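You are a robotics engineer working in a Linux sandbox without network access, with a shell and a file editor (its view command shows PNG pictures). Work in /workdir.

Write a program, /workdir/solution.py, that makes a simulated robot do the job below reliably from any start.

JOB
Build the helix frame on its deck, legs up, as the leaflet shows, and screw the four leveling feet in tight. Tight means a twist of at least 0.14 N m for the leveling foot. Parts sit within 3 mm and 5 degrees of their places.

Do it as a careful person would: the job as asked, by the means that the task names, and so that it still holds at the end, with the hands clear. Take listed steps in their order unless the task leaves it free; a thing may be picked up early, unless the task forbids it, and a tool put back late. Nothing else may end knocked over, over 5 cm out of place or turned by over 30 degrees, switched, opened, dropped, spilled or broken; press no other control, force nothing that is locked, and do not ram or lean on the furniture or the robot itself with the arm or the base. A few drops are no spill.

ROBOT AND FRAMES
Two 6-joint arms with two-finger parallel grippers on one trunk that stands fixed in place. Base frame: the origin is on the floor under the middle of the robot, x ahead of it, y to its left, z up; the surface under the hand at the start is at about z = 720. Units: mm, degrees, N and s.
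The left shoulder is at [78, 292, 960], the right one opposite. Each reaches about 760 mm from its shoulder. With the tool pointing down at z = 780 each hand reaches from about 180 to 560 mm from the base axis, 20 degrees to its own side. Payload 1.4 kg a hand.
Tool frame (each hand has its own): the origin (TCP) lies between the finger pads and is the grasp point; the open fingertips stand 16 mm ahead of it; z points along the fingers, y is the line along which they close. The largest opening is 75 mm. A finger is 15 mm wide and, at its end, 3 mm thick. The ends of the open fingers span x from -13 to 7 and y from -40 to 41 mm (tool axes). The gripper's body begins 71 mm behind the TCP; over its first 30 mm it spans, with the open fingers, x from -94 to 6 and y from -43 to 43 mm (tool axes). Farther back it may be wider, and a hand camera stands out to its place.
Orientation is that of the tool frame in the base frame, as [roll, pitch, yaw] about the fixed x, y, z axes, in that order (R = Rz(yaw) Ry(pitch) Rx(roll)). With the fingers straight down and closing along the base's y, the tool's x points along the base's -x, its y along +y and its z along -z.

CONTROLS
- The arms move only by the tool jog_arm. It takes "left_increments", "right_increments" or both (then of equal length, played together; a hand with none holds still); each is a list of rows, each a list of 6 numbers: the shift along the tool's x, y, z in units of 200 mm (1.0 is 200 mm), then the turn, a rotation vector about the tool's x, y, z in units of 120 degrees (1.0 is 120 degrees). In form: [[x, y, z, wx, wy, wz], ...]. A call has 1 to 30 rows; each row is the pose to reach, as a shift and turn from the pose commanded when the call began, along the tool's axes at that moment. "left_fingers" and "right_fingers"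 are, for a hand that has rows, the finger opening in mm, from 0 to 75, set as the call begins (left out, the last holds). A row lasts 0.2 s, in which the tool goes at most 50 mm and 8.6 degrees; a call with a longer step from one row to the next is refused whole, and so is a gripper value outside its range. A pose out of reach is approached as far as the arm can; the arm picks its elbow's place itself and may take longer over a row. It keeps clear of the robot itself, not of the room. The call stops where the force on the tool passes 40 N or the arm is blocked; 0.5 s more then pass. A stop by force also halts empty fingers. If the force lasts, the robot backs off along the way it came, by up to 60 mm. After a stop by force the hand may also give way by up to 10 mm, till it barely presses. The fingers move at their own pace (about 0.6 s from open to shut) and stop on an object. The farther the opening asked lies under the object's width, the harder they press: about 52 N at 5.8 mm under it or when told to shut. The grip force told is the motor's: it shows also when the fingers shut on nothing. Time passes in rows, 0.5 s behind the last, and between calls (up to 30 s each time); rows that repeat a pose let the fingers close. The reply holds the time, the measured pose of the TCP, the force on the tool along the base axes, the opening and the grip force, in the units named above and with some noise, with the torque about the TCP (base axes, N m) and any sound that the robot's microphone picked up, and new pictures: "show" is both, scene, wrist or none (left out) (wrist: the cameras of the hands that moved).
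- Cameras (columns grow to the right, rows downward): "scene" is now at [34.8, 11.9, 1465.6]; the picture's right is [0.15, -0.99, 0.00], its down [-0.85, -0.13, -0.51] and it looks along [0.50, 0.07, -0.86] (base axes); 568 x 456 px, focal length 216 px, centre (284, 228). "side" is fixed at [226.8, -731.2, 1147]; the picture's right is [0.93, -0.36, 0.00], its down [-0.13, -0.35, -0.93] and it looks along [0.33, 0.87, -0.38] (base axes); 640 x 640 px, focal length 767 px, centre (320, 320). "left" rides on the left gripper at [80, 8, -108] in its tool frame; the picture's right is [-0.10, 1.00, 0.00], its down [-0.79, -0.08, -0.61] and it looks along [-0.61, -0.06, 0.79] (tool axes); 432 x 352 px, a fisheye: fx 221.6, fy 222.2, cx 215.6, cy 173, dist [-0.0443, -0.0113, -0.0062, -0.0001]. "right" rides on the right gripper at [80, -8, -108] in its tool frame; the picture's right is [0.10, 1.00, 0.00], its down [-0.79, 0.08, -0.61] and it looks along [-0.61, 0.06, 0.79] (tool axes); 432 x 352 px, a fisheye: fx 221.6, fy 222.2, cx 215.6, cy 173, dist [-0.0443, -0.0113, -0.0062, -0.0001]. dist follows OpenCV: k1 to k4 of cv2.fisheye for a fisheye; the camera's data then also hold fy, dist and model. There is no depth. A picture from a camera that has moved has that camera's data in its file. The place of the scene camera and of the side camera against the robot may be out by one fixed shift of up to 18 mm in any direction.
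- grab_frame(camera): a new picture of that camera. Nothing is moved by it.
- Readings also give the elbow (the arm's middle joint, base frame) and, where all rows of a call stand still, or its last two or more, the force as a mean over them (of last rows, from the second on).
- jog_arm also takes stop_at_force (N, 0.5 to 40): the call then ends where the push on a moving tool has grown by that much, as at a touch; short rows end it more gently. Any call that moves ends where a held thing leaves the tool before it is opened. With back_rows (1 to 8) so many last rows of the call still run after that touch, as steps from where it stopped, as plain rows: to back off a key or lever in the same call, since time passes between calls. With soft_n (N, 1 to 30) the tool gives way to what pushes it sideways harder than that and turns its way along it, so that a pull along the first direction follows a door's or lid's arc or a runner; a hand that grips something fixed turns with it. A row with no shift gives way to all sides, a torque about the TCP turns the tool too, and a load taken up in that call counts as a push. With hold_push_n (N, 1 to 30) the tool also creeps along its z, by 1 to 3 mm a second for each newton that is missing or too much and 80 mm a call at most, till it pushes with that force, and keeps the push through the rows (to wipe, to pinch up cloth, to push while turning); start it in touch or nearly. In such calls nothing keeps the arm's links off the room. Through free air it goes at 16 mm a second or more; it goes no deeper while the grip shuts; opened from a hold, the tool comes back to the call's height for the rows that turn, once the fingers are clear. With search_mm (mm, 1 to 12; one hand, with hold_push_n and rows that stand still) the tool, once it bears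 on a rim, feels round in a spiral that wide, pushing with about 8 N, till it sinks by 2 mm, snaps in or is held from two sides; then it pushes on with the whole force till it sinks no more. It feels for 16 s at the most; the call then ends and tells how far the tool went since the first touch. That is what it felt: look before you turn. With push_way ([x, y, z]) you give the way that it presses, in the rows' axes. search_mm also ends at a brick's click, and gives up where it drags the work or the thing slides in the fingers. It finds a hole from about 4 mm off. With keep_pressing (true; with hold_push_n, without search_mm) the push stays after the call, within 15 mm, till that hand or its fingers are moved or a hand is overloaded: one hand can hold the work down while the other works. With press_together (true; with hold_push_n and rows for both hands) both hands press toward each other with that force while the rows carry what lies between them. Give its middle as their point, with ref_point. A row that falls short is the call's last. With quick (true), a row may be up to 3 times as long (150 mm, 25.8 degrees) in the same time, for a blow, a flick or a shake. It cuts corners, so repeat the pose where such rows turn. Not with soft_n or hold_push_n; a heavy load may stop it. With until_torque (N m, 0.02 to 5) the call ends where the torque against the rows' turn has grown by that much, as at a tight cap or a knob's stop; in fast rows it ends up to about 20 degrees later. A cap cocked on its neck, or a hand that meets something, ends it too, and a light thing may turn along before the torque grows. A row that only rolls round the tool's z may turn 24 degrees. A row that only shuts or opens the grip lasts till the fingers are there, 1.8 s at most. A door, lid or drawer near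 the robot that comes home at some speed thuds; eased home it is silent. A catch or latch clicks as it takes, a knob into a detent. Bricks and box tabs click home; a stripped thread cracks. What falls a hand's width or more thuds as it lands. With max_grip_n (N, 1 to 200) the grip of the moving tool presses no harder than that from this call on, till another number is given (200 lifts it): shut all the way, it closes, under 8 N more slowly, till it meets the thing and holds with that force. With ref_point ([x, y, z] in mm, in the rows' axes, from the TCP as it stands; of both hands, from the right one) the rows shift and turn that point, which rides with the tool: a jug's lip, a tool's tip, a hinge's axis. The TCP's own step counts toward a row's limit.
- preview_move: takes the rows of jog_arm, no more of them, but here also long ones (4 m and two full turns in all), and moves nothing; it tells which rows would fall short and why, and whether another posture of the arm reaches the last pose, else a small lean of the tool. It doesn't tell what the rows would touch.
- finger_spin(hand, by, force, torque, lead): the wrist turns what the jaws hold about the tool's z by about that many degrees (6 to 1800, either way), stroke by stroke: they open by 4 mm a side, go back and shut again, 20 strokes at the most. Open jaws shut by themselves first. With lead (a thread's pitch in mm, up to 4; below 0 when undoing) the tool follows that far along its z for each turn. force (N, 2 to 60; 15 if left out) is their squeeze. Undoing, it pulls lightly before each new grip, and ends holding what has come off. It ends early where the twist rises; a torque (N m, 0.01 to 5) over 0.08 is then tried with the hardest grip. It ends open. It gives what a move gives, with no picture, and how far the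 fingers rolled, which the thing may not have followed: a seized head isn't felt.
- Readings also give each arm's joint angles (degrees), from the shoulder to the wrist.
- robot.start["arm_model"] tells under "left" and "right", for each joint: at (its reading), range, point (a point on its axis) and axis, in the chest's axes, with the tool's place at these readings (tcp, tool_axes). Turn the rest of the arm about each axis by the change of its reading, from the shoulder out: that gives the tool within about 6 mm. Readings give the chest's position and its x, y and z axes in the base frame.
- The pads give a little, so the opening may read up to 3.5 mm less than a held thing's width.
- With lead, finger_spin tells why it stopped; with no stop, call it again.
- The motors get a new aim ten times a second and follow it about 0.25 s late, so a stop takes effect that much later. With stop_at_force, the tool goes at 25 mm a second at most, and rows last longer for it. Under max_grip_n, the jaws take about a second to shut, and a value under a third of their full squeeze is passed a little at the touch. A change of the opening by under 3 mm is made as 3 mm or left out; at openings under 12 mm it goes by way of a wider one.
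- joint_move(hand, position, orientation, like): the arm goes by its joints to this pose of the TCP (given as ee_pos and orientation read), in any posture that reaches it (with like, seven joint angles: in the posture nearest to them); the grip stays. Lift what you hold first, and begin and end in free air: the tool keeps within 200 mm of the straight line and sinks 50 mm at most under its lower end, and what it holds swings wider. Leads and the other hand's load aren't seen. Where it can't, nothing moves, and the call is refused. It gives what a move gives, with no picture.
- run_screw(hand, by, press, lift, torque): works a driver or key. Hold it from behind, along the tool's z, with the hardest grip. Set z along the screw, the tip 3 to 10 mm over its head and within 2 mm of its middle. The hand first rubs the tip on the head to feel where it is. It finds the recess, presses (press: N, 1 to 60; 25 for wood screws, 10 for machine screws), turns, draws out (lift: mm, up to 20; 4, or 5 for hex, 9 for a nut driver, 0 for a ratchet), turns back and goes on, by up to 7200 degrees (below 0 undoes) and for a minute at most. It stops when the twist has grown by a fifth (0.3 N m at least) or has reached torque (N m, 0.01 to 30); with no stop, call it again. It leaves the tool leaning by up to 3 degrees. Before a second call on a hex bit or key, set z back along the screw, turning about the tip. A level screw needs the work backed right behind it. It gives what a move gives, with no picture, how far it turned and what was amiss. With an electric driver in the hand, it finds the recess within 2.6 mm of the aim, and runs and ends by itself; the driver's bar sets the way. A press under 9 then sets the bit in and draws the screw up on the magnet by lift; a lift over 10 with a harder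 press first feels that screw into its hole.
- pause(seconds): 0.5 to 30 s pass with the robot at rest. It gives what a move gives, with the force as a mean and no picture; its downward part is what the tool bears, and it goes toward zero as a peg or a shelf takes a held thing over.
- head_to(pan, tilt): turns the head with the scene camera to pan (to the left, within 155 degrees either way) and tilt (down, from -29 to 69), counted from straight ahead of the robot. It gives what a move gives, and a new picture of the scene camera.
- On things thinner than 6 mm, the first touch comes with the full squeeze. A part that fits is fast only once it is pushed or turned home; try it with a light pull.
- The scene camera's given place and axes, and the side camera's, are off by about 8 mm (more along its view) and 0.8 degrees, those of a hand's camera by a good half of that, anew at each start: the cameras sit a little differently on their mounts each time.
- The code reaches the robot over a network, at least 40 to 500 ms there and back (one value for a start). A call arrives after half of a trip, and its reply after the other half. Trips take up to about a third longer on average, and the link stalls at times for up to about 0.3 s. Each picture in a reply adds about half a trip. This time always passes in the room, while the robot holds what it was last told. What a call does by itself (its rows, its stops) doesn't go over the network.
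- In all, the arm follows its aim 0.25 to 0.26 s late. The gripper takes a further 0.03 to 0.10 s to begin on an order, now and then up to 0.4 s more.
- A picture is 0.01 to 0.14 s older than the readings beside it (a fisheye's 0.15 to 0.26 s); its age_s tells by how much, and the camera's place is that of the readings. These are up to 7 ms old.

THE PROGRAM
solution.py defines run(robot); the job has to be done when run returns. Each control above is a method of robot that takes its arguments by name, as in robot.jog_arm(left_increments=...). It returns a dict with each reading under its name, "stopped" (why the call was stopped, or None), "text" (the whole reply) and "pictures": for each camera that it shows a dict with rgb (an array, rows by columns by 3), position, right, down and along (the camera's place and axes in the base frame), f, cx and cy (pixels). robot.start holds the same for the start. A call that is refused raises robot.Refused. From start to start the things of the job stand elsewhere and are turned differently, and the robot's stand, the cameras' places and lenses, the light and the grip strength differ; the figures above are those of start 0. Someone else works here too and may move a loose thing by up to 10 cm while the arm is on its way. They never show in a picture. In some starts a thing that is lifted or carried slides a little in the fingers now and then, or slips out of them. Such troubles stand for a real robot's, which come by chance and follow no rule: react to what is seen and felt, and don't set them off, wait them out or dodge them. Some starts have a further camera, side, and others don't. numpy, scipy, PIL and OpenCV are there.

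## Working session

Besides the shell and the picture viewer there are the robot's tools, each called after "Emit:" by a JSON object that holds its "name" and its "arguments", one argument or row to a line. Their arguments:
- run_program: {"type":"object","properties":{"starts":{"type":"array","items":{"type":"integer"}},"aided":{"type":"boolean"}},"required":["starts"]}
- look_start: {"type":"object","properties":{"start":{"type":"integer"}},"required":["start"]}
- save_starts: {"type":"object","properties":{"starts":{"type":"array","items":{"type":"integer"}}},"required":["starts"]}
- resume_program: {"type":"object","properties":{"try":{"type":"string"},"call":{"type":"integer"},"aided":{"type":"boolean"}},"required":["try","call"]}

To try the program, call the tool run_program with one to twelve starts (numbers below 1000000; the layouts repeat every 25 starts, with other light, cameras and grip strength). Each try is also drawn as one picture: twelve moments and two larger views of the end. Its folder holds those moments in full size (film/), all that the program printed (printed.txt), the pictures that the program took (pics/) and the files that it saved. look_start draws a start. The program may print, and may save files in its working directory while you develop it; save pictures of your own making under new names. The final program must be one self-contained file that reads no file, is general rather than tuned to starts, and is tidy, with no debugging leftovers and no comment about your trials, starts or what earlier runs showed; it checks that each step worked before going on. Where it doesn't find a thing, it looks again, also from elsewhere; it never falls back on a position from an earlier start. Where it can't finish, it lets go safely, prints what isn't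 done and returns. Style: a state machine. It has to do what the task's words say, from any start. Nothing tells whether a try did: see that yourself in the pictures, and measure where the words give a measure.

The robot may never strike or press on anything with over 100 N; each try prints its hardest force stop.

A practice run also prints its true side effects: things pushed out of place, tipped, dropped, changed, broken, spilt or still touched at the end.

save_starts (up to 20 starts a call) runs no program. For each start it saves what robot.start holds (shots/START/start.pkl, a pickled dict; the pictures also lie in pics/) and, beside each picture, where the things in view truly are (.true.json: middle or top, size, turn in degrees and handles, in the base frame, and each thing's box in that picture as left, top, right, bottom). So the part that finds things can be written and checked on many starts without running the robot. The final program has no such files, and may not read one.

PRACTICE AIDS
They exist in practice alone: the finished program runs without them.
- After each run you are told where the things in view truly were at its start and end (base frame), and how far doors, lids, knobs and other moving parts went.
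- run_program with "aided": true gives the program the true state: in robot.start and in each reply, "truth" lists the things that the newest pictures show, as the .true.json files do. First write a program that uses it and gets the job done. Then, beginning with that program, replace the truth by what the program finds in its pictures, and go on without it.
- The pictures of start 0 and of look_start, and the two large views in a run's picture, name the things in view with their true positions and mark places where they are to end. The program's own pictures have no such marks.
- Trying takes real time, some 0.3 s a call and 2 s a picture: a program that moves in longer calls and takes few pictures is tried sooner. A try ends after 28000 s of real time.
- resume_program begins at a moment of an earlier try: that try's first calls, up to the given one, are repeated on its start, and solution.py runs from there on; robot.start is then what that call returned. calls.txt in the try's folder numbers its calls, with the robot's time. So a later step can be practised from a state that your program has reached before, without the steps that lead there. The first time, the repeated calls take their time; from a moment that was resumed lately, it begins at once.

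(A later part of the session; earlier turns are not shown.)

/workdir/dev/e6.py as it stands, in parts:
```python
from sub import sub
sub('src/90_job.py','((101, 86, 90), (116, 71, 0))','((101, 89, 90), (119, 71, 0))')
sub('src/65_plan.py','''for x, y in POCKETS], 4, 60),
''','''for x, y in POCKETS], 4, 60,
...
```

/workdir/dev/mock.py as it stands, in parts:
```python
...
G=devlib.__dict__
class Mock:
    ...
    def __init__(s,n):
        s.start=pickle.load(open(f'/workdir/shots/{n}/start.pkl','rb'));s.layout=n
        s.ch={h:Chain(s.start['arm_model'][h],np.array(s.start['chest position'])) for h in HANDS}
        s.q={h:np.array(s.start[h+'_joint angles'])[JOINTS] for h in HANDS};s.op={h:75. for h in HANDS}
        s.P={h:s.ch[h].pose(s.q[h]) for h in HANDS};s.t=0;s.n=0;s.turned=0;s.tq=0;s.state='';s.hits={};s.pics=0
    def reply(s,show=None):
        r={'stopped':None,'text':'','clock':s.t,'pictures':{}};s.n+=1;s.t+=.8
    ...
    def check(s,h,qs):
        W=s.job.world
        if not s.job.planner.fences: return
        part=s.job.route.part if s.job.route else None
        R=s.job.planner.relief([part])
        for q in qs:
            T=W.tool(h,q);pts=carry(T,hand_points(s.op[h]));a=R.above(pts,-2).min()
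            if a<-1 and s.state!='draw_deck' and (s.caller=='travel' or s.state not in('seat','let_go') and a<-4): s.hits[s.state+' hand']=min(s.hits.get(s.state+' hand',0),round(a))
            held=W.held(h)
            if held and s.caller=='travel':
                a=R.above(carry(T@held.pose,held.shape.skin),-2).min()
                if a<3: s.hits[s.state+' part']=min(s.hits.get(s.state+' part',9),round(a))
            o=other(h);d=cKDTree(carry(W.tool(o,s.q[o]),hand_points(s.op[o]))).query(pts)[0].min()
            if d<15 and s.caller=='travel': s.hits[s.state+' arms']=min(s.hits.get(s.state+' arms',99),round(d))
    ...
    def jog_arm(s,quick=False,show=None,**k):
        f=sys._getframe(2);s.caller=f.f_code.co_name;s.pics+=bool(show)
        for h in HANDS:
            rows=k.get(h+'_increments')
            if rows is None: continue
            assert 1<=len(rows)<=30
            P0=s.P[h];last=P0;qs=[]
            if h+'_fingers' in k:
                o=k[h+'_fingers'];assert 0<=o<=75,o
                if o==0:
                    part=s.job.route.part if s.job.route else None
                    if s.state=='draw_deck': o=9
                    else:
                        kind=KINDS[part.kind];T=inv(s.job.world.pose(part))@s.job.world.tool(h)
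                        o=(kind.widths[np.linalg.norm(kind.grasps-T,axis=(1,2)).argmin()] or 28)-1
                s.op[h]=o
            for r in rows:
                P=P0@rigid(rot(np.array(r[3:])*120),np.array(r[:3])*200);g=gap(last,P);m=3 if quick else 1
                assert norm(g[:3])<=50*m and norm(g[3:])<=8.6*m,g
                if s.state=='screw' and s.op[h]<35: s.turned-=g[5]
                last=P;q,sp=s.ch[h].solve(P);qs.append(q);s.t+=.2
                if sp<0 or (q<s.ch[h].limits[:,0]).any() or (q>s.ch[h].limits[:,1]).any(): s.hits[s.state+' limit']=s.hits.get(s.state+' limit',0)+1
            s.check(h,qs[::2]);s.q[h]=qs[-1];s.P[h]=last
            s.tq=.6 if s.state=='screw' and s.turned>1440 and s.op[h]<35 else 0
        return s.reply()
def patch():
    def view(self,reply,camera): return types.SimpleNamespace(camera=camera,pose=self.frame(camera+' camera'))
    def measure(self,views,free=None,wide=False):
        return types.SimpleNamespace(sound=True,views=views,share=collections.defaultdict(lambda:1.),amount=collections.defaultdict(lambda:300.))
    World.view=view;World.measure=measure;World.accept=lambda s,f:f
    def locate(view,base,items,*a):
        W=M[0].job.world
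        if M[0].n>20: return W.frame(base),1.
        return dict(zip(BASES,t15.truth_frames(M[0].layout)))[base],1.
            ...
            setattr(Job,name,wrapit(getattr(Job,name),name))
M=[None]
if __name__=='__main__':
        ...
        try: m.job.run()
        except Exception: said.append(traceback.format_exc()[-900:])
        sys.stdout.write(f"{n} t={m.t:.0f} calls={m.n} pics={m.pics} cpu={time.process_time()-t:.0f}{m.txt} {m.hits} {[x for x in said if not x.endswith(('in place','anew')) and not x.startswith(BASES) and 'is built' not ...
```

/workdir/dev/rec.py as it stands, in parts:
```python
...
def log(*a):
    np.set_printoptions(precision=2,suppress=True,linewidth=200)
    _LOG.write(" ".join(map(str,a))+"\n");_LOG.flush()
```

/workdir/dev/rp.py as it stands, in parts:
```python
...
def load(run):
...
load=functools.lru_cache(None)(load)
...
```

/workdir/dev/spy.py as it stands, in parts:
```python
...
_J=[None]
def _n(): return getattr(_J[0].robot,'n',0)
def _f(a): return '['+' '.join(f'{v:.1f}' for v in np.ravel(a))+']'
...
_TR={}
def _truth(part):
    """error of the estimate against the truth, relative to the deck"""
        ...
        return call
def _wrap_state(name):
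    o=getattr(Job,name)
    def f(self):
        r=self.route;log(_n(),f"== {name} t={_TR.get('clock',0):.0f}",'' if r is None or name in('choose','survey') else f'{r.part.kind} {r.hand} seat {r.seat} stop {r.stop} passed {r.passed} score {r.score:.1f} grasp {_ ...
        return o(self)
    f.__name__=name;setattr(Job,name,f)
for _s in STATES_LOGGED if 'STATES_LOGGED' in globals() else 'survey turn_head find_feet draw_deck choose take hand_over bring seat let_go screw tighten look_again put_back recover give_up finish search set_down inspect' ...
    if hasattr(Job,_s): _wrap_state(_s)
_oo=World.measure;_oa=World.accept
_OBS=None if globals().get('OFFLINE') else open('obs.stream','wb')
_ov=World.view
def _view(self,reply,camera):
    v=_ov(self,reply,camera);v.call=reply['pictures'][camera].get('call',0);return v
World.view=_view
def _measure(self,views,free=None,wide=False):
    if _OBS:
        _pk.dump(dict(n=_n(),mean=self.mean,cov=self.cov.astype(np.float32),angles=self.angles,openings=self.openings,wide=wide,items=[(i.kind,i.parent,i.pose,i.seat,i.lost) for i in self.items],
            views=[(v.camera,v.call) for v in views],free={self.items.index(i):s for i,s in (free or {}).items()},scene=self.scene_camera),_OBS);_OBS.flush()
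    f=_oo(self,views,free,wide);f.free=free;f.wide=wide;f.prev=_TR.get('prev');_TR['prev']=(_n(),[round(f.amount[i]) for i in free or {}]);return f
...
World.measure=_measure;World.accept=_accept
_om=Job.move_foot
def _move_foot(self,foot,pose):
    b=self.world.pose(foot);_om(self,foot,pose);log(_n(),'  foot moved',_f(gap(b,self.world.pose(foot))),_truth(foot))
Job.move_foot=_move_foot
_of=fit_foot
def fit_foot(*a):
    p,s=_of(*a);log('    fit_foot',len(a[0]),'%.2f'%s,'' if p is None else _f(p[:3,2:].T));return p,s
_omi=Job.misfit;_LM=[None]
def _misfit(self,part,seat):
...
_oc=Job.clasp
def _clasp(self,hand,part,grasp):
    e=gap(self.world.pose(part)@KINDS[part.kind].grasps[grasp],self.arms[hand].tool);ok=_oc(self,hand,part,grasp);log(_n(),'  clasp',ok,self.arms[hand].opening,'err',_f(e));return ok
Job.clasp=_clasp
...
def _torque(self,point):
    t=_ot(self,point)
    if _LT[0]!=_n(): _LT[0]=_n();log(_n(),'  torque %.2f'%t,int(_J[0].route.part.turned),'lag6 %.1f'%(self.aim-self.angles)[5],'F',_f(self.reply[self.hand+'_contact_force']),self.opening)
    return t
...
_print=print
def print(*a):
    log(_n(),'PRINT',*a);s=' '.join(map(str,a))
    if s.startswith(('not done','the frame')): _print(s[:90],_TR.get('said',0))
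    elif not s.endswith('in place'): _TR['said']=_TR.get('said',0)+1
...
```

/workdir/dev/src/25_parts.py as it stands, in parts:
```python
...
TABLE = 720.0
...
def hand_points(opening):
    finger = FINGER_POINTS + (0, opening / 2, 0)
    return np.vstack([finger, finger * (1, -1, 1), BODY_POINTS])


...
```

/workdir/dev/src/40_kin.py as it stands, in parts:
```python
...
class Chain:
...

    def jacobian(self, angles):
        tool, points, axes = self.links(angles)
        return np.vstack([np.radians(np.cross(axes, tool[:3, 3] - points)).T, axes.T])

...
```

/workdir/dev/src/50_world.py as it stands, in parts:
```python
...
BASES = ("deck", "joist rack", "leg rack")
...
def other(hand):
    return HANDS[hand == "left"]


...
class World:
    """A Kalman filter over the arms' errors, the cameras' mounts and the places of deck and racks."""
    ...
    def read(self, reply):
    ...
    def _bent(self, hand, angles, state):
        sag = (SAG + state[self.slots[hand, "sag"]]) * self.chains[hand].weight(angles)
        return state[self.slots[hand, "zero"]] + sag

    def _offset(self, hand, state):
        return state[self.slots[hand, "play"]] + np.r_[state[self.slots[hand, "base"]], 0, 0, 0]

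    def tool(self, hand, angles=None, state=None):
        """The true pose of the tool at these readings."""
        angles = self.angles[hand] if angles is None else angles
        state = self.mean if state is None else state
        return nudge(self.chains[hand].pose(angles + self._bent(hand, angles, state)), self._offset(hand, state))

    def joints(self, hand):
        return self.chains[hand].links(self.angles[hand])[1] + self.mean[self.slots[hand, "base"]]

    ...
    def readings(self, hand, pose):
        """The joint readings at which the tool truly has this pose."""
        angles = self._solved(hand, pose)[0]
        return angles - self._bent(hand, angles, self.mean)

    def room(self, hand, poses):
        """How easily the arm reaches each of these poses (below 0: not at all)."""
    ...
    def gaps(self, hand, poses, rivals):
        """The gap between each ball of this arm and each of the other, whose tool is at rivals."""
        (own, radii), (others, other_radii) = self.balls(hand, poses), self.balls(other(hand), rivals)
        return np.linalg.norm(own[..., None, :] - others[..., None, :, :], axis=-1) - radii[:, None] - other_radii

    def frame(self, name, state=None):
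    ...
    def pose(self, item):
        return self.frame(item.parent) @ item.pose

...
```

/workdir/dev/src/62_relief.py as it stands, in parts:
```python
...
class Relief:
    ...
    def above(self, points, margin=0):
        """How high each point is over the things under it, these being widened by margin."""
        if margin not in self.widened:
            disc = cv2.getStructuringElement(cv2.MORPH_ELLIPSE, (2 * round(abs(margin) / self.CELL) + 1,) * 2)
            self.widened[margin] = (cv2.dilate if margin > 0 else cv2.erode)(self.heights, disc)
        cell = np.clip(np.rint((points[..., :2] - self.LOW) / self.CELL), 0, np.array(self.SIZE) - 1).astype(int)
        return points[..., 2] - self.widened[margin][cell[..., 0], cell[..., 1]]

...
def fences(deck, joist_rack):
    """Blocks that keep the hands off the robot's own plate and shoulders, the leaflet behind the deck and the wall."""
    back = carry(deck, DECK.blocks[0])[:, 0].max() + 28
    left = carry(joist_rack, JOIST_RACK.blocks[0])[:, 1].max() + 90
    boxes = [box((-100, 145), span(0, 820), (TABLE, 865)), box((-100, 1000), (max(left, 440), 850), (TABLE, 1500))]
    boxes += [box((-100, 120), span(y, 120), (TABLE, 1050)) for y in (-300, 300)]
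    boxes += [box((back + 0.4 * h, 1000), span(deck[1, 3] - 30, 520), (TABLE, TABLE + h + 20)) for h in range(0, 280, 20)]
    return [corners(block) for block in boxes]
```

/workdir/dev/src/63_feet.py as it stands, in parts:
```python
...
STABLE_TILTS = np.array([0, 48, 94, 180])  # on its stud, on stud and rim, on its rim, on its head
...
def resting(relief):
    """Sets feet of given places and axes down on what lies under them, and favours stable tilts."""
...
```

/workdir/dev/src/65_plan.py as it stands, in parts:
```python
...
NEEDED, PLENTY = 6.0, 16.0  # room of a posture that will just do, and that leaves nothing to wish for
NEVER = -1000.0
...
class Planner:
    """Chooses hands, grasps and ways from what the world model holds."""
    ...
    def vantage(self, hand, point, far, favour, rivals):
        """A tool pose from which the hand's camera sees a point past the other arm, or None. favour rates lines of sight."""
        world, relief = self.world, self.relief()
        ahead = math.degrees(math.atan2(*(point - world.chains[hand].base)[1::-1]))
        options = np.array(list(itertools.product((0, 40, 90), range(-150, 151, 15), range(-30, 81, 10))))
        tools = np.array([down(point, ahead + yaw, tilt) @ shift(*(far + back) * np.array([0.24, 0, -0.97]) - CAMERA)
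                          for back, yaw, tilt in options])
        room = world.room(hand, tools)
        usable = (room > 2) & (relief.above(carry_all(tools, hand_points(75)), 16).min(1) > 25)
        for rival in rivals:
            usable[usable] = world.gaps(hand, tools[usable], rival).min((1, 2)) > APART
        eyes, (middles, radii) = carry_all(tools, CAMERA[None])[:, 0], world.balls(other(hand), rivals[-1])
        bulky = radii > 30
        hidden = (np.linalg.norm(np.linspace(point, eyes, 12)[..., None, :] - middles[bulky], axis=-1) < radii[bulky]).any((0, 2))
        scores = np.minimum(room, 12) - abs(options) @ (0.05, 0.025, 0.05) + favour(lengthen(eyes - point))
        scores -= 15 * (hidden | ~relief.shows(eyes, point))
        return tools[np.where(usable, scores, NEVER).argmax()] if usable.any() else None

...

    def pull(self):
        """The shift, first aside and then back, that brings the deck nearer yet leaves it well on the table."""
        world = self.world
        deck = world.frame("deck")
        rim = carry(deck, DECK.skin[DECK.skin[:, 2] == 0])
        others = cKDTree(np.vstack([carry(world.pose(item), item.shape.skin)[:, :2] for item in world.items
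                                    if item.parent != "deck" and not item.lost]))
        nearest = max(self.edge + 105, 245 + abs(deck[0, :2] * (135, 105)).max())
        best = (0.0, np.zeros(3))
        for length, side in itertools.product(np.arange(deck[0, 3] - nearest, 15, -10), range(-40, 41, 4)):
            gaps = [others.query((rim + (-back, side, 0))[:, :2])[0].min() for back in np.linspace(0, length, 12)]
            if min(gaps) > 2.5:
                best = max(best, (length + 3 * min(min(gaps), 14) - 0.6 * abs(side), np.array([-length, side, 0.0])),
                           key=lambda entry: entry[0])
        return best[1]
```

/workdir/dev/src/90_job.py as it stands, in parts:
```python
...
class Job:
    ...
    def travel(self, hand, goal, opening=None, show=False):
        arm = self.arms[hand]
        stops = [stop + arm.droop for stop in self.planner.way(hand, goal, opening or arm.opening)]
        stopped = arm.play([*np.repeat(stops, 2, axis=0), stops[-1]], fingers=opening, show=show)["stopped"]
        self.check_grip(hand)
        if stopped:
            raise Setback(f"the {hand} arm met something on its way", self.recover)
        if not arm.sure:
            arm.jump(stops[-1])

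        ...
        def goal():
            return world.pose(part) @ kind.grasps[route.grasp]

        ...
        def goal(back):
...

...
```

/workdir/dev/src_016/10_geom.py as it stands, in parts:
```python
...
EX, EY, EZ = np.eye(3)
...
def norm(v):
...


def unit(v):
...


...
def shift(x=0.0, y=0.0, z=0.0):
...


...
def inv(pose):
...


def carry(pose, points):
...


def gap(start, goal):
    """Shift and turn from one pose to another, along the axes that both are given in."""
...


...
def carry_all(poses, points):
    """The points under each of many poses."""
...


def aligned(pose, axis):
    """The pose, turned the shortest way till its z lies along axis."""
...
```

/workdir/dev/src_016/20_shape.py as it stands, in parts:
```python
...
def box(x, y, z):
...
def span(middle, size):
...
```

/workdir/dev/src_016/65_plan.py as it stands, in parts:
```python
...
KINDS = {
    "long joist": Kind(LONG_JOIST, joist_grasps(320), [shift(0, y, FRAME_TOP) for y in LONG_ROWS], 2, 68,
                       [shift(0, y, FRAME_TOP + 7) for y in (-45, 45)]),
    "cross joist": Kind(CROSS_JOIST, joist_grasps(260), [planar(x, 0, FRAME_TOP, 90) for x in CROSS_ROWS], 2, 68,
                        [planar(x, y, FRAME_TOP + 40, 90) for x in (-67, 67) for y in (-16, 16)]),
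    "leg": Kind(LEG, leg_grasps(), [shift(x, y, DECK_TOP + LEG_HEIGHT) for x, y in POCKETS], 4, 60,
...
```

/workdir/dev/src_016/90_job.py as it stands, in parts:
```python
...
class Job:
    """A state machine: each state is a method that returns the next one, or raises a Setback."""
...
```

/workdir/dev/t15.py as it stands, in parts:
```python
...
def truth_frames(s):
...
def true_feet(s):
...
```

```bash
cd /workdir/dev; python3 - <<'EOF'
import re
s=open('spy.py').read()
a=s.index("def _wrap_state(name):");b=s.index("_oo=World.measure")
s=s[:a]+'''def _wrap_state(name):
    o=getattr(Job,name)
    def f(self):
        r=self.route;x=''
        if name in('take','carry_on') and r: x=f'{r.part.kind} {r.hand} seat {r.seat} stop {r.stop} passed {r.passed} score {r.score:.1f}'+(f' grasp {r.grasp} w{KINDS[r.part.kind].widths[r.grasp]} {_f(KINDS[r.part.kind].grasps[r.grasp][:3,2:].T)} axis {_f(self.world.pose(r.part)[:3,2])}' if name=='take' else '')
        log(_n(),f"== {name} t={_TR.get('clock',0):.0f} cpu={_tm.process_time():.0f} tries={self.tries}",x)
        try: return o(self)
        except Setback: raise
        except Exception as e:
            log(_n(),'EXC',_tb.format_exc());_TR['exc']=_TR.get('exc',0)+1;raise
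    f.__name__=name;setattr(Job,name,f)
for _s in 'survey turn_head take_stock search study draw_deck choose take carry_on lay_down hand_over bring seat let_go screw tighten recover give_up finish'.split(): _wrap_state(_s)
'''+s[b:]
a=s.index("_om=Job.move_foot");b=s.index("_of=fit_foot")
s=s[:a]+'''_om=Job.move
def _move(self,foot,pose):
    b=self.world.pose(foot);_om(self,foot,pose);log(_n(),'  moved',foot.kind,_f(gap(b,self.world.pose(foot))),_truth(foot))
Job.move=_move
'''+s[b:]
s=s.replace('''_of=fit_foot
def fit_foot(*a):
    p,s=_of(*a);log('    fit_foot',len(a[0]),'%.2f'%s,'' if p is None else _f(p[:3,2:].T));return p,s
''','''_of=fit_known_foot
def fit_known_foot(*a):
    p,s=_of(*a);log('    fit_known',len(a[0]),a[2:],'%.2f'%s,'' if p is None else _f(p[:3,2:].T));return p,s
_off=find_feet
def find_feet(*a):
    r=_off(*a);log('    find_feet',len(a[0]),_f(a[2]),a[3],*['%.2f%s'%(s,_f(p[:3,3])) for p,s in r[:7]]);return r
_ofw=fit_wood
def fit_wood(*a):
    p,s=_ofw(*a);log('    fit_wood','%.2f'%s,_f(gap(a[3],p)));return p,s
_oex=Job.examine
def _examine(self,part,pose):
    r=_oex(self,part,pose);log(_n(),'  examine',part.kind,r,_f(pose[:3,3]));return r
Job.examine=_examine
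_omt=Planner.meeting
def _meeting(self,part,stop):
    T,g=_omt(self,part,stop);log(_n(),'  meeting',None if T is None else (_f(T[:3,2:].T),g,KINDS[part.kind].widths[g],_f((T@part.pose@KINDS[part.kind].grasps[g])[:3,2])));return T,g
Planner.meeting=_meeting
''')
s=s.replace('''def _clasp(self,hand,part,grasp):
    e=gap(self.world.pose(part)@KINDS[part.kind].grasps[grasp],self.arms[hand].tool);ok=_oc(self,hand,part,grasp)''','''def _clasp(self,hand,grasp):
    part=self.part;e=gap(self.world.pose(part)@KINDS[part.kind].grasps[grasp],self.arms[hand].tool);ok=_oc(self,hand,grasp)''')
s=s.replace("_J[0].route.part.turned","_J[0].part.turned")
s=s.replace("_print(s[:90],_TR.get('said',0))","_print(s[:90],_TR.get('said',0),_TR.get('exc',''))")
s=s.replace("items=[(i.kind,i.parent,i.pose,i.seat,i.lost) for i in self.items]","items=[(i.kind,i.parent,i.pose,i.seat,i.lost) for i in self.items],edge=_J[0].planner.edge")
open('spy.py','w').write(s)

s=open('mock.py').read()
s=s.replace("part=s.job.route.part if s.job.route else None\n        R=","part=s.job.part\n        R=")
s=s.replace("                    part=s.job.route.part if s.job.route else None\n","                    part=s.job.part\n")
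s=s.replace("s.state=='screw'","s.state in('screw','spin','tighten')")
a=s.index("def patch():");b=s.index("M=[None]")
s=s[:a]+'''class FakeView:
    def __init__(s,camera,pose): s.camera,s.pose,s.open=camera,pose,None
    def pixels(s,p):
        q=carry(inv(s.pose),p);return q[...,:2]/np.maximum(q[...,2:],1)
    def clear(s,px,m=None): return (abs(px[...,0])<1.1)&(px[...,1]>-.9)&(px[...,1]<.1)
def patch():
    def view(self,reply,camera): return FakeView(camera,self.frame(camera+' camera'))
    def measure(self,views,free=None,wide=False):
        return types.SimpleNamespace(sound=True,views=views,share=collections.defaultdict(lambda:1.),amount=collections.defaultdict(lambda:300.))
    World.view=view;World.measure=measure;World.accept=lambda s,f:f
    def locate(view,base,items,*a):
        W=M[0].job.world
        if M[0].n>20: return W.frame(base),1.
        return dict(zip(BASES,t15.truth_frames(M[0].layout)))[base],1.
    G['locate']=locate;G['table_edge']=lambda v,d:t15.EDGE[M[0].layout]
    G['find_feet']=lambda *a:[(p,1.) for p in t15.true_feet(M[0].layout)]
    def lying(v,r,c,sp):
        P=M[0].job.world.pose(M[0].job.part);t=np.degrees(np.arccos(P[2,2].clip(-1,1)))
        t=STABLE_TILTS[abs(STABLE_TILTS-t).argmin()];P=aligned(P,unit(P[:3,2]*(1,1,0)+1e-6*EX)*np.sin(np.radians(t))+EZ*np.cos(np.radians(t)))
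        P[:3,3]=resting(r)(P[None,:3,3],P[None,:3,2])[0][0]
        return P,1.
    G['fit_lying_foot']=lying
    G['fit_known_foot']=lambda v,p,*r:(p,1.)
    G['fit_wood']=lambda w,part,v,p,s:(p,1.)
    for name in 'survey take_stock draw_deck choose take hand_over bring seat let_go screw spin tighten finish lay_down study search recover'.split():
        def wrapit(o,name):
            def f(self):
                M[0].state=name
                if name=='screw': M[0].turned=0
                r=self.route
                if name=='take': M[0].txt+=f" {r.part.kind[0] if r.part.kind!='leg' else 'g'}{r.hand[0].upper()}{'d' if r.stop is None else 'p' if r.passed else 'r' if r.stop!=r.seat else ''}{r.score:.0f}"
                if name in('hand_over','lay_down'): M[0].txt+=name[0].upper()
                if name=='seat' and len(self.eyes)<2: M[0].txt+='!'
                t=time.process_time()
                try: return o(self)
                except Setback: raise
                except Exception: M[0].txt+=traceback.format_exc()[-700:];raise KeyboardInterrupt
                finally: M[0].cpu[name]+=time.process_time()-t
            return f
        setattr(Job,name,wrapit(getattr(Job,name),name))
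'''+s[b:]
s=s.replace("s.pics=0\n","s.pics=0;s.cpu=collections.Counter()\n",1)
s=s.replace("except Exception: said.append(traceback.format_exc()[-900:])","except KeyboardInterrupt: pass")
s=s.replace("{m.hits} {","{m.hits} {[(k,round(v)) for k,v in m.cpu.most_common(3)]} {")
open('mock.py','w').write(s)
EOF
time python3 mock.py 0 1
```

```text
0 t=1385 calls=639 pics=346 cpu=18 lL16 lL16 lL16 cL14 cL14 cL15 gRr7 gL16 gR13 gR15 gR16 fL12 fR14! fR16 fR16 {'bring limit': 15, 'screw limit': 2, 'spin hand': -4} [('choose', 7), ('bring', 3), ('take', 2)] []
1 t=1519 calls=704 pics=378 cpu=21 lL6 lL14 lL16 cLr3 cR12 cL13 cL14 gR13 gR15 gR10 gR16 fRp1H fRp4H fR14 fR15 {'spin hand': -5, 'bring arms': 4, 'screw arms': 5} [('choose', 8), ('bring', 3), ('hand_over', 2)] []
real	0m39.499s
user	0m37.648s
sys	0m1.906s
```

```bash
cd /workdir/dev; (python3 mock.py $(seq 2 13) > /tmp/m1.txt 2>&1 &  python3 mock.py $(seq 14 24) > /tmp/m2.txt 2>&1; wait); cat /tmp/m1.txt /tmp/m2.txt | sed -E "s/\[\('[a-z_]+', [0-9]+\).*\)\] //"
```

```text
2 t=1337 calls=630 pics=339 cpu=17 lR14 lL16 lL16 cL5 cL15 cL16 gR13 gR16 gR16 gR16 fR9 fR16 fR16 fR16! {'bring arms': 2, 'take hand': -6, 'screw arms': 11} []
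3 t=1435 calls=665 pics=360 cpu=16 lR10 lL14 lL15 cLr6 cR15 cL13 cL15 gR8 gR13 gR16 gR16 fR10 fR12 fR16 fR16 {'take arms': 15} []
4 t=1462 calls=665 pics=360 cpu=22 lL13 lL14 lL16 cLr6 cR16 cL15 cL16 gR13 gR16 gR16 gR16 fRp4H fRp4H fR11 fR16 {'bring arms': 3, 'take arms': 4, 'spin hand': -5} []
5 t=1445 calls=661 pics=358 cpu=20 lL16 lL16 lL16 cL14 cL15 cL15 gRr7 gL16 gR13 gR15 gR16 fRp4H fR10 fR15 fR16 {'bring arms': 4, 'take arms': 4, 'bring limit': 18, 'spin hand': -5, 'screw hand': -44} []
6 t=1339 calls=618 pics=337 cpu=17 lL16 lL16 lL16 cL12 cL16 cL16 gR10 gR16 gR16 gR16 fR14 fR16 fR16 fR16! {'bring arms': 5, 'take arms': 2, 'take hand': -5} []
7 t=1404 calls=653 pics=358 cpu=19 lL15 lL16 lL16 cLr6 cR16 cL15 cL15 gR13 gR16 gR16 gR16 fR14 fR14 fR16! fRd-19L fR14 {'spin hand': -4} []
8 t=1464 calls=662 pics=354 cpu=23 lL14! lR15 lL16 cLr6 cR16 cL14 cL16 gR15 gR16 gR16 gR16 fRp4H fRp4H fR13 fR16 {'spin hand': -4} []
9 t=1413 calls=661 pics=351 cpu=18 lR14 lL15 lL16 cL12 cL14 cL15! gR13 gR16 gR16 gR16 fRp2H fR16 fR16 fR16 {'bring arms': 2, 'spin hand': -4} []
10 t=1432 calls=665 pics=359 cpu=20 lR14 lL14 lL16 cL12 cL14 cL14! gR13 gR16 gR16 gR16 fRp4H fR14 fR14 fRd-19L fR14 {'bring arms': 15, 'spin hand': -4} []
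11 t=1372 calls=630 pics=340 cpu=16 lL14 lL14! lL16 cLr6 cR16 cL14 cL16 gR15 gR16 gR16 gR16 fR14 fR14 fR16! fR16 {'spin hand': -4} []
12 t=1336 calls=620 pics=337 cpu=15 lL16 lL16 lL16 cL10 cL15 cL15 gR10 gR13 gR16 gR16 fR14 fR16! fR16 fR16 {'take hand': -5, 'spin hand': -4} []
13 t=1405 calls=660 pics=355 cpu=17 lL12 lL16 lL16 cL10 cL13 cL15 gR10 gR16 gR16 gR16 fRp4H fR12 fR14 fR16 {'bring arms': 11, 'spin hand': -6} []
14 t=1368 calls=627 pics=343 cpu=18 lL15 lL16 lL16 cL11 cL16 cL16 gR10 gR15 gR16 gR16 fR7 fR15 fR16 fR16 {'bring arms': 3, 'take arms': 3, 'spin hand': -4, 'screw hand': -75} []
15 t=1484 calls=696 pics=375 cpu=17 lL14 lL16 lL16 cLr3 cR12 cL14 cL15 gRr4 gL13 gR15 gR16 gR16 fR5 fR11 fR16 fR16! {'bring arms': 4, 'take hand': -10, 'spin hand': -6, 'screw arms': 4} []
16 t=1359 calls=618 pics=329 cpu=18 lL16 lL16 lL16 cL12 cL16 cL16 gR10 gR15! gR16 gR16 fRp3H! fR12 fR14 fR16! {'bring arms': 4, 'take arms': 2, 'spin hand': -4} []
17 t=1472 calls=666 pics=360 cpu=22 lL15 lL16 lL16 cLr6 cR16 cL15 cL15 gR10 gR13 gR16 gR16 fRp4H fRp4H fR14 fR14 {'bring arms': 3, 'take arms': 9, 'spin hand': -4} []
18 t=1350 calls=618 pics=331 cpu=18 lL16 lL16 lL16 cL14 cL16 cL16 gR10 gR15! gR16 gR16 fR14! fL14 fR14 fR16 {'take hand': -24, 'bring limit': 8, 'take limit': 1, 'screw limit': 2, 'spin hand': -4} []
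19 t=1418 calls=652 pics=358 cpu=19 lL14 lL15 lL16 cLr6 cR16 cL15 cL16 gR13 gR15 gR16 gR16 fR10 fR16! fR16 fRd-19L fR16 {'bring arms': 2, 'take hand': -8, 'spin hand': -4} []
20 t=1482 calls=694 pics=377 cpu=17 lLr-4 lR6 lL14 lL16 cLr6 cR15 cL13 cL14 gR13 gR15 gR10 gR16 fR12 fR13 fR15 fR16 {'spin hand': -5, 'bring arms': 4} []
21 t=1420 calls=665 pics=360 cpu=18 lR15 lL15 lL16 cLr4 cR14 cL14 cL14 gR13 gR16 gR16 gR16 fRp2H fR16 fR16 fR16 {'bring arms': 8, 'spin hand': -4} []
22 t=1493 calls=675 pics=363 cpu=23 lR14 lL15 lL16 cLr6 cR16 cLr6 cR16 cL15 gR13 gR15 gR16 gR16 fRp2H fRp4H fR12! fR16 {} []
23 t=1375 calls=628 pics=335 cpu=20 lL12 lL16 lL16 cL15 cL16 cL16 gR9 gR13! gR16 gR16 fRp4H fR13 fR14 fR14! {'bring limit': 10, 'take limit': 1, 'take hand': -5, 'spin hand': -4} []
24 t=1445 calls=659 pics=361 cpu=17 lL12 lL14 lL16 cLr6 cR16 cLr6 cR16 cL16 gR13 gR15 gR16 gR16 fR14 fR16 fR16 fR16 {} []
```

```bash
cd /workdir/dev; python3 - <<'EOF'
s=open('mock.py').read()
s=s.replace("        s.check(h,qs[::2]);","        before=dict(s.hits);s.hits={};s.check(h,qs[::2])\n            if s.hits and os.environ.get('V') and 'spin hand' not in s.hits: sys.stdout.write(f\"{s.n} {h} {s.hits} {[sys._getframe(k).f_code.co_name for k in (2,3,4,5)]} from {P0[:3,3]} z{P0[:3,2]} to {last[:3,3]} z{last[:3,2]} other {s.P[other(h)][:3,3]} z{s.P[other(h)][:3,2]}\\n\")\n            s.hits={**before,**s.hits};")
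open('mock.py','w').write(s)
EOF
grep -n "before=dict" mock.py | cut -c1-120; (V=1 python3 mock.py 5 14 2 > /tmp/m1.txt 2>&1 &  V=1 python3 mock.py 18 15 23 > /tmp/m2.txt 2>&1; wait); cat /tmp/m1.txt /tmp/m2.txt | cut -c1-330
```

```text
58:            before=dict(s.hits);s.hits={};s.check(h,qs[::2])
38 right {'bring arms': 4} ['travel', 'watch', 'bring', 'f'] from [ 271.41 -390.42  983.6 ] z[ 0.01 -0.01 -1.  ] to [371.98  85.62 851.39] z[ 0.94 -0.07 -0.33] other [503.24  87.37 837.54] z[ 0.01 -0.19 -0.98]
57 right {'take arms': 4} ['travel', 'park', 'approach', 'take'] from [371.98  85.62 851.39] z[ 0.94 -0.07 -0.33] to [ 271.41 -390.42  983.6 ] z[ 0.01 -0.01 -1.  ] other [503.23  87.45 831.62] z[ 0.01 -0.19 -0.98]
209 right {'bring arms': 4} ['travel', 'watch', 'bring', 'f'] from [ 271.2  -390.34  982.82] z[ 0.01 -0.   -1.  ] to [360.05 184.12 887.14] z[ 0.94  0.07 -0.33] other [490.41 189.83 879.21] z[ 0.02 -0.01 -1.  ]
226 left {'take arms': 14} ['travel', 'park', 'approach', 'take'] from [490.23 189.97 873.18] z[ 0.02 -0.01 -1.  ] to [271.19 310.06 982.02] z[ 0.01  0.   -1.  ] other [360.05 184.12 887.14] z[ 0.94  0.07 -0.33]
252 left {'take arms': 11} ['travel', 'park', 'approach', 'take'] from [219.75 318.17 985.72] z[ 0.4  -0.5  -0.76] to [271.19 310.06 982.02] z[ 0.01  0.   -1.  ] other [313.96 198.43 877.52] z[ 0.04  0.52 -0.85]
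253 right {'take arms': 10} ['travel', 'approach', 'take', 'f'] from [313.96 198.43 877.52] z[ 0.04  0.52 -0.85] to [ 530.84 -319.49  876.81] z[ 0.28  0.03 -0.96] other [271.19 310.06 982.02] z[ 0.01  0.   -1.  ]
425 left {'screw hand': -44} ['travel', 'approach', 'screw', 'f'] from [229.25 304.66 953.87] z[ 0.53 -0.68 -0.5 ] to [314.2  196.17 895.86] z[ 0.01 -0.   -1.  ] other [ 271.06 -390.29  982.29] z[ 0.01 -0.   -1.  ]
5 t=1445 calls=661 pics=358 cpu=20 lL16 lL16 lL16 cL14 cL15 cL15 gRr7 gL16 gR13 gR15 gR16 fRp4H fR10 fR15 fR16 {'bring arms': 4, 'take arms': 10, 'bring limit': 18, 'spin hand': -5, 'screw hand': -44} [('choose', 7), ('bring', 3), ('take', 2)] []
219 left {'bring arms': 3} ['travel', 'watch', 'bring', 'f'] from [271.2  309.99 981.99] z[ 0.01  0.   -1.  ] to [134.04 147.41 985.65] z[ 0.64 -0.09 -0.76] other [286.24 130.56 880.85] z[ 0.01  0.28 -0.96]
236 left {'take arms': 3} ['travel', 'park', 'approach', 'take'] from [134.04 147.41 985.65] z[ 0.64 -0.09 -0.76] to [271.2  309.99 981.99] z[ 0.01  0.   -1.  ] other [286.01 130.65 875.17] z[ 0.01  0.28 -0.96]
269 left {'bring arms': 13} ['travel', 'watch', 'bring', 'f'] from [271.2  309.99 981.99] z[ 0.01  0.   -1.  ] to [111.53 -58.11 959.42] z[ 0.74 -0.22 -0.64] other [ 286.13 -106.07  875.56] z[ 0.01  0.01 -1.  ]
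286 left {'take arms': 15} ['travel', 'park', 'approach', 'take'] from [111.53 -58.11 959.42] z[ 0.74 -0.22 -0.64] to [271.2  309.99 981.99] z[ 0.01  0.   -1.  ] other [ 285.85 -106.03  869.62] z[ 0.01  0.01 -1.  ]
396 left {'screw hand': -75} ['travel', 'approach', 'screw', 'f'] from [232.83 254.83 953.85] z[ 0.34 -0.8  -0.5 ] to [286.2  127.57 896.03] z[ 0.01 -0.01 -1.  ] other [ 271.08 -390.27  982.29] z[ 0.01 -0.   -1.  ]
14 t=1368 calls=627 pics=343 cpu=18 lL15 lL16 lL16 cL11 cL16 cL16 gR10 gR15 gR16 gR16 fR7 fR15 fR16 fR16 {'bring arms': 13, 'take arms': 15, 'spin hand': -4, 'screw hand': -75} [('choose', 7), ('bring', 3), ('take', 2)] []
158 right {'bring arms': 2} ['travel', 'watch', 'bring', 'f'] from [ 271.11 -390.4   982.51] z[ 0.01 -0.   -1.  ] to [  73.52 -134.21  930.37] z[ 0.71  0.29 -0.64] other [242.45 -99.96 834.53] z[ 0.01 -0.02 -1.  ]
280 right {'take hand': -6} ['settle', 'take', 'f', 'run'] from [ 469.49 -385.14  800.57] z[-0.17  0.32 -0.93] to [ 470.18 -385.43  758.58] z[-0.17  0.32 -0.93] other [271.2  310.04 982.04] z[ 0.01  0.   -1.  ]
388 left {'bring arms': 9} ['travel', 'watch', 'bring', 'f'] from [271.2  310.04 982.05] z[ 0.01  0.   -1.  ] to [ 125.75 -140.6   959.6 ] z[ 0.86 -0.1  -0.5 ] other [ 261.39 -151.85  896.  ] z[ 0.01  0.   -1.  ]
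404 left {'screw arms': 11} ['travel', 'park', 'approach', 'screw'] from [ 125.75 -140.6   959.6 ] z[ 0.86 -0.1  -0.5 ] to [271.2  310.04 982.05] z[ 0.01  0.   -1.  ] other [ 261.19 -152.02  889.97] z[ 0.01  0.   -1.  ]
473 left {'bring arms': 2} ['travel', 'watch', 'bring', 'f'] from [271.2  310.04 982.05] z[ 0.01  0.   -1.  ] to [120.86  44.4  955.13] z[ 0.85 -0.16 -0.5 ] other [255.1   22.31 899.27] z[ 0.01  0.02 -1.  ]
2 t=1337 calls=630 pics=339 cpu=17 lR14 lL16 lL16 cL5 cL15 cL16 gR13 gR16 gR16 gR16 fR9 fR16 fR16 fR16! {'bring arms': 2, 'take hand': -6, 'screw arms': 11} [('choose', 6), ('bring', 2), ('spin', 2)] []
213 left {'take hand': -24} ['travel', 'park', 'approach', 'take'] from [248.64 182.31 958.87] z[ 0.77 -0.07 -0.63] to [271.17 309.97 982.01] z[ 0.01  0.   -1.  ] other [429.36 169.7  878.52] z[-0.01  0.72 -0.69]
18 t=1350 calls=618 pics=331 cpu=18 lL16 lL16 lL16 cL14 cL16 cL16 gR10 gR15! gR16 gR16 fR14! fL14 fR14 fR16 {'take hand': -24, 'bring limit': 8, 'take limit': 1, 'screw limit': 2, 'spin hand': -4} [('choose', 8), ('bring', 3), ('take', 2)] []
115 right {'bring arms': 12} ['travel', 'watch', 'bring', 'f'] from [ 271.49 -390.51  983.61] z[ 0.01 -0.01 -1.  ] to [179.8  -19.6  973.49] z[ 0.77 -0.03 -0.64] other [363.96 -13.7  874.  ] z[-0.01 -0.19 -0.98]
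320 right {'take hand': -10} ['settle', 'take', 'f', 'run'] from [ 636.39 -225.49  807.99] z[ 0.36  0.38 -0.85] to [ 637.28 -225.43  765.99] z[ 0.36  0.38 -0.85] other [271.2  310.07 982.01] z[ 0.01  0.   -1.  ]
540 left {'bring arms': 4} ['travel', 'watch', 'bring', 'f'] from [271.21 310.07 982.05] z[ 0.01  0.   -1.  ] to [163.6  -98.9  958.58] z[ 0.87  0.01 -0.5 ] other [299.86 -92.77 897.15] z[ 0.01  0.01 -1.  ]
556 left {'screw arms': 4} ['travel', 'park', 'approach', 'screw'] from [163.6  -98.9  958.58] z[ 0.87  0.01 -0.5 ] to [271.21 310.07 982.05] z[ 0.01  0.   -1.  ] other [299.99 -92.75 891.08] z[ 0.01  0.01 -1.  ]
15 t=1484 calls=696 pics=375 cpu=17 lL14 lL16 lL16 cLr3 cR12 cL14 cL15 gRr4 gL13 gR15 gR16 gR16 fR5 fR11 fR16 fR16! {'bring arms': 4, 'take hand': -10, 'spin hand': -6, 'screw arms': 4} [('choose', 6), ('bring', 3), ('spin', 2)] []
552 right {'take hand': -5} ['settle', 'take', 'f', 'run'] from [ 482.13 -242.53  795.88] z[-0.03  0.74 -0.67] to [ 482.78 -242.59  753.89] z[-0.03  0.74 -0.67] other [271.12 310.03 982.02] z[ 0.01  0.   -1.  ]
23 t=1375 calls=628 pics=335 cpu=20 lL12 lL16 lL16 cL15 cL16 cL16 gR9 gR13! gR16 gR16 fRp4H fR13 fR14 fR14! {'bring limit': 10, 'take limit': 1, 'take hand': -5, 'spin hand': -4} [('choose', 8), ('bring', 2), ('take', 2)] []
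```

View /workdir/start0/pics/000_side.png

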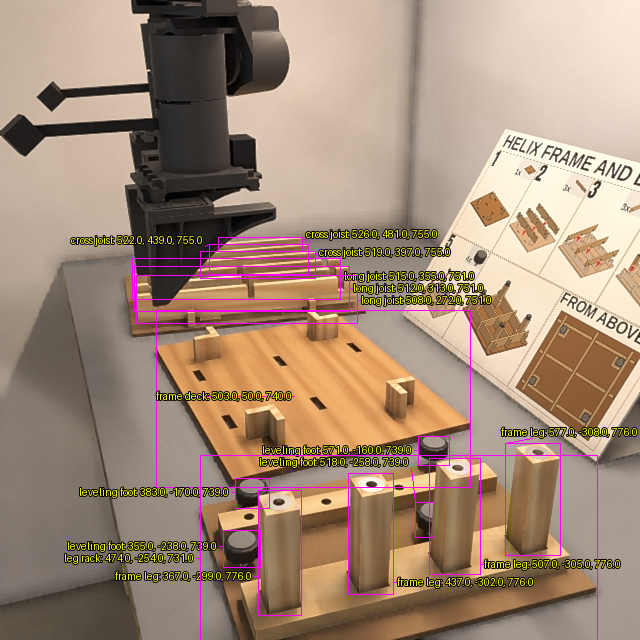

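```bash
cd /workdir/dev; ls ../runs/017*/ | head -30; python3 - <<'EOF'
import pickle
s=pickle.load(open('/workdir/shots/0/start.pkl','rb'))
print(s['arm_model']['left']['range'],s['arm_model']['right']['range'])
EOF
```

```text
calls.txt
film
film.png
log.txt
obs.stream
pics
printed.txt
rec.pkl
solution.py
[[-148.0, 173.0], [-88.0, 118.0], [0.0, 0.0], [2.0, 175.0], [-88.0, 88.0], [2.0, 178.0], [-118.0, 118.0]] [[-148.0, 173.0], [-88.0, 118.0], [0.0, 0.0], [2.0, 175.0], [-88.0, 88.0], [2.0, 178.0], [-118.0, 118.0]]
```

```bash
cd /workdir/dev; python3 - <<'EOF'
def sub(f,a,b,n=1):
    s=open(f).read();assert s.count(a)>=1,(f,a);open(f,'w').write(s.replace(a,b,n))
sub('src/40_kin.py','''    def jacobian(self, angles):''','''    def poses(self, postures):
        poses = np.eye(4)
        for point, axis, angles in zip(self.points, self.axes, (postures - self.at).T):
            steps = np.tile(np.eye(4), (len(angles), 1, 1))
            steps[:, :3, :3] = Rotation.from_rotvec(np.radians(np.outer(angles, axis))).as_matrix()
            steps[:, :3, 3] = point - steps[:, :3, :3] @ point
            poses = poses @ steps
        return poses @ self.home

    def jacobian(self, angles):''')
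sub('src/50_world.py','''    def joints(self, hand):''','''    def tools(self, hand, path):
        """Nearly the true poses of the tool along a path of readings."""
        bent = np.linspace(*(self._bent(hand, angles, self.mean) for angles in path[[0, -1]]), len(path))
        return shift(*self._offset(hand, self.mean)[:3]) @ self.chains[hand].poses(path + bent)

    def joints(self, hand):''')
sub('src/62_relief.py','''    boxes += [box((-100, 120), span(y, 120), (TABLE, 1050)) for y in (-300, 300)]
''','''    boxes += [box((-100, 120), span(y, 120), (TABLE, 1050)) for y in (-300, 300)] + [box((-100, 100), span(0, 240), (TABLE, 1500))]
''')
sub('src/62_relief.py',"own plate and shoulders,","own plate, shoulders and neck,")
s=open('src/65_plan.py').read()
a=s.index("        return tools[np.where(usable, scores, NEVER).argmax()]");b=s.index("    def pull(self):")
s=s[:a]+'''        for tried in range(6):
            best = np.where(usable, scores, NEVER).argmax()
            if usable[best] and self.way(hand, tools[best], 75)[1] < 6:
                return tools[best]
            usable &= np.linalg.norm(eyes - eyes[best], axis=1) > 50 + 20 * tried
        return None

    def way(self, hand, goal, opening):
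        """Joint angles that lead to a tool pose over the things on the table and past the other arm, and the room that they lack."""
        world, relief, start, held = self.world, self.relief(), self.world.tool(hand), self.world.held(hand)
        points = np.vstack([hand_points(opening), *([carry(held.pose, held.shape.skin)] if held else [])])
        first, last, limits = world.angles[hand], world.readings(hand, goal), world.chains[hand].limits

        def raised(pose, level):
            inward = unit(np.r_[world.chains[hand].base[:2] - pose[:2, 3], 0])
            tries = np.array([shift(*(inward * step + EZ * (level - pose[2, 3]))) @ pose for step in range(0, 160, 20)])
            return tries[np.minimum(world.room(hand, tries), NEEDED).argmax()]

        def rate(vias):
            stops = [first, *np.clip(vias, limits[:, 0] + 6, limits[:, 1] - 6), last] if len(vias) else [first, last]
            path = np.vstack([np.linspace(a, b, 2 + int(abs(b - a).max() / 3.5)) for a, b in zip(stops, stops[1:])])
            tools = world.tools(hand, path)
            clear = np.min([relief.above(carry_all(tools, points), 16).min(1), 22 + 3 * (world.room(hand, tools) - 2),
                            world.gaps(hand, tools, world.tool(other(hand))).min((1, 2)) - 15], 0)
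            eased = 3.0 * np.arange(len(path))
            lack = np.maximum(np.minimum(np.minimum(clear[0] + eased, clear[-1] + eased[::-1]), 22) - clear, 0)
            return (np.minimum(lack, 60) ** 2 + 0.1 * lack).sum() + len(path), stops[1:], lack.max()

        best, top, rng = rate([]), max(start[2, 3], goal[2, 3]), np.random.default_rng(0)
        detours = [[raised(pose, top + rise) for pose in (start, goal)] for rise in (0, 35, 80, 130, 190)]
        detours += [[goal @ shift(z=-90)], [start @ shift(z=-90)], [start @ shift(z=-90), goal @ shift(z=-90)]]
        for vias in detours + [None] * 250:
            if best[2] < (2 if vias else 4):
                break
            if vias:
                vias = [world.readings(hand, pose) for pose in vias]
            else:
                vias = best[1][:-1] if len(best[1]) > 2 else np.linspace([first, *best[1]][-2], last, 3)[:2]
                vias = vias + rng.normal(size=(2, 6)) * rng.choice([3, 8, 20]) * (rng.random((2, 1)) < 0.7)
            best = min(best, rate(vias), key=lambda entry: entry[0])
        return best[1:]

'''+s[b:]
open('src/65_plan.py','w').write(s)
sub('src/90_job.py',"self.planner.way(hand, goal, opening or arm.opening)]","self.planner.way(hand, goal, opening or arm.opening)[0]]")
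sub('mock.py',"s.hits[s.state+' limit']=s.hits.get(s.state+' limit',0)+1","s.hits[s.state+' limit']=s.hits.get(s.state+' limit',0)+1;os.environ.get('V') and sys.stdout.write(f'{s.n} lim {h} {q} {sp:.0f} {P[:3,3]}\\n')")
sub('mock.py',"(s.caller=='travel' or s.state not in('seat','let_go') and a<-4)","(s.caller=='travel' or s.state not in('seat','let_go') and a<-12)")
EOF
(V=1 python3 mock.py 5 14 2 > /tmp/m1.txt 2>&1 &  V=1 python3 mock.py 18 15 23 > /tmp/m2.txt 2>&1; wait); cat /tmp/m1.txt /tmp/m2.txt | cut -c1-330
```

```text
226 left {'take arms': 14} ['travel', 'park', 'approach', 'take'] from [490.23 189.97 873.18] z[ 0.02 -0.01 -1.  ] to [271.19 310.06 982.02] z[ 0.01  0.   -1.  ] other [360.05 184.12 887.14] z[ 0.94  0.07 -0.33]
233 lim left [-16.83  -4.96  91.36  92.99  90.   -16.83] 114 [ 246.19  369.55 1057.64]
233 lim left [-21.69  -5.19  85.77  98.83  90.   -21.68] 99 [ 230.16  385.07 1081.64]
233 lim left [-21.69  -5.19  85.77  98.83  90.   -21.68] 99 [ 230.16  385.07 1081.64]
233 lim left [-21.69  -5.19  85.77  98.83  90.   -21.68] 99 [ 230.16  385.07 1081.64]
235 lim left [-23.01  -8.15  90.53  96.64  85.56 -28.64] 112 [ 225.22  378.94 1071.36]
235 lim left [-24.34 -11.11  95.29  94.46  81.12 -35.6 ] 125 [ 221.24  372.43 1060.66]
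235 lim left [-25.67 -14.07 100.05  92.27  76.68 -42.56] 140 [ 218.24  365.55 1049.66]
235 lim left [-26.99 -17.02 104.81  90.08  72.24 -49.52] 154 [ 216.22  358.31 1038.49]
252 left {'take arms': 11} ['travel', 'park', 'approach', 'take'] from [219.75 318.17 985.72] z[ 0.4  -0.5  -0.76] to [271.19 310.06 982.02] z[ 0.01  0.   -1.  ] other [313.96 198.43 877.52] z[ 0.04  0.52 -0.85]
253 right {'take arms': 10} ['travel', 'approach', 'take', 'f'] from [313.96 198.43 877.52] z[ 0.04  0.52 -0.85] to [ 530.84 -319.49  876.81] z[ 0.28  0.03 -0.96] other [271.19 310.06 982.02] z[ 0.01  0.   -1.  ]
399 lim left [-16.83  -4.96  91.36  92.99  90.01 -16.83] 114 [ 246.18  369.55 1057.65]
399 lim left [-21.69  -5.19  85.77  98.84  90.01 -21.68] 99 [ 230.15  385.06 1081.64]
399 lim left [-21.69  -5.19  85.77  98.84  90.01 -21.68] 99 [ 230.15  385.06 1081.64]
399 lim left [-21.69  -5.19  85.77  98.84  90.01 -21.68] 99 [ 230.15  385.06 1081.64]
401 lim left [-21.68  -5.19  85.76  93.23  90.01 -21.68] 99 [ 252.2   393.83 1079.04]
5 t=1435 calls=654 pics=352 cpu=19 lL16 lL16 lL16 cL14 cL15 cL15 gRr7 gL16 gR13 gR15 gR16 fRp4H! fR10 fR15 fR16 {'take arms': 10, 'bring limit': 13} [('choose', 8), ('bring', 3), ('spin', 2)] []
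14 t=1367 calls=627 pics=343 cpu=17 lL15 lL16 lL16 cL11 cL16 cL16 gR10 gR15 gR16 gR16 fR7 fR15 fR16 fR16 {} [('choose', 7), ('bring', 2), ('spin', 2)] []
2 t=1315 calls=618 pics=327 cpu=16 lR14 lL16 lL16 cL5 cL15 cL16! gR13 gR16 gR16 gR16 fR9 fR16 fR16! fR16! {} [('choose', 7), ('spin', 2), ('bring', 2)] []
220 lim left [-16.8   -4.95  91.34  93.    89.99 -16.81] 114 [ 246.21  369.47 1057.64]
220 lim left [-21.65  -5.18  85.74  98.85  89.99 -21.66] 98 [ 230.19  384.99 1081.63]
220 lim left [-21.65  -5.18  85.74  98.85  89.99 -21.66] 98 [ 230.19  384.99 1081.63]
220 lim left [-21.65  -5.18  85.74  98.85  89.99 -21.66] 98 [ 230.19  384.99 1081.63]
233 lim left [-16.8   -4.95  91.34  93.    89.99 -16.81] 114 [ 246.21  369.47 1057.64]
290 lim left [-16.8   -4.95  91.34  93.    89.99 -16.81] 114 [ 246.21  369.47 1057.64]
290 lim left [-21.65  -5.18  85.74  98.85  89.99 -21.66] 98 [ 230.19  384.99 1081.63]
290 lim left [-21.65  -5.18  85.74  98.85  89.99 -21.66] 98 [ 230.19  384.99 1081.63]
290 lim left [-21.65  -5.18  85.74  98.85  89.99 -21.66] 98 [ 230.19  384.99 1081.63]
303 lim left [-17.34  -5.56  90.02  94.95  90.    -9.61] 110 [ 240.66  364.05 1065.44]
303 lim left [-13.02  -5.93  94.3   91.05  90.     2.43] 122 [ 249.77  341.92 1048.86]
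18 t=1351 calls=618 pics=331 cpu=17 lL16 lL16 lL16 cL14 cL16 cL16 gR10 gR15! gR16 gR16 fR14! fL14 fR14 fR16 {'bring limit': 8, 'take limit': 1, 'screw limit': 2} [('choose', 8), ('bring', 2), ('spin', 2)] []
15 t=1476 calls=696 pics=375 cpu=16 lL14 lL16 lL16 cLr3 cR12 cL14 cL15 gRr4 gL13 gR15 gR16 gR16 fR5 fR11 fR16 fR16! {} [('choose', 6), ('bring', 2), ('spin', 2)] []
219 lim left [-16.78  -4.98  91.36  93.02  90.   -16.78] 114 [ 246.14  369.51 1057.65]
219 lim left [-21.63  -5.22  85.77  98.86  90.   -21.63] 99 [ 230.11  385.03 1081.64]
219 lim left [-21.63  -5.22  85.77  98.86  90.   -21.63] 99 [ 230.11  385.03 1081.64]
219 lim left [-21.63  -5.22  85.77  98.86  90.   -21.63] 99 [ 230.11  385.03 1081.64]
232 lim left [-16.78  -4.98  91.36  93.02  90.   -16.78] 114 [ 246.14  369.51 1057.65]
386 lim left [-16.78  -4.99  91.36  93.02  90.   -16.78] 114 [ 246.13  369.5  1057.64]
386 lim left [-21.63  -5.22  85.77  98.86  90.   -21.63] 99 [ 230.1   385.01 1081.64]
386 lim left [-21.63  -5.22  85.77  98.86  90.   -21.63] 99 [ 230.1   385.01 1081.64]
386 lim left [-21.63  -5.22  85.77  98.86  90.   -21.63] 99 [ 230.1   385.01 1081.64]
388 lim left [-21.81  -4.63  88.84  94.57  84.55 -27.13] 107 [ 246.38  379.23 1065.35]
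388 lim left [-21.99  -4.04  91.9   90.27  79.1  -32.64] 115 [ 262.25  373.05 1049.59]
23 t=1377 calls=629 pics=335 cpu=18 lL12 lL16 lL16 cL15 cL16 cL16 gR9 gR13! gR16 gR16 fRp4H fR13 fR14 fR14! {'bring limit': 10, 'take limit': 1} [('choose', 8), ('bring', 2), ('spin', 2)] []
```

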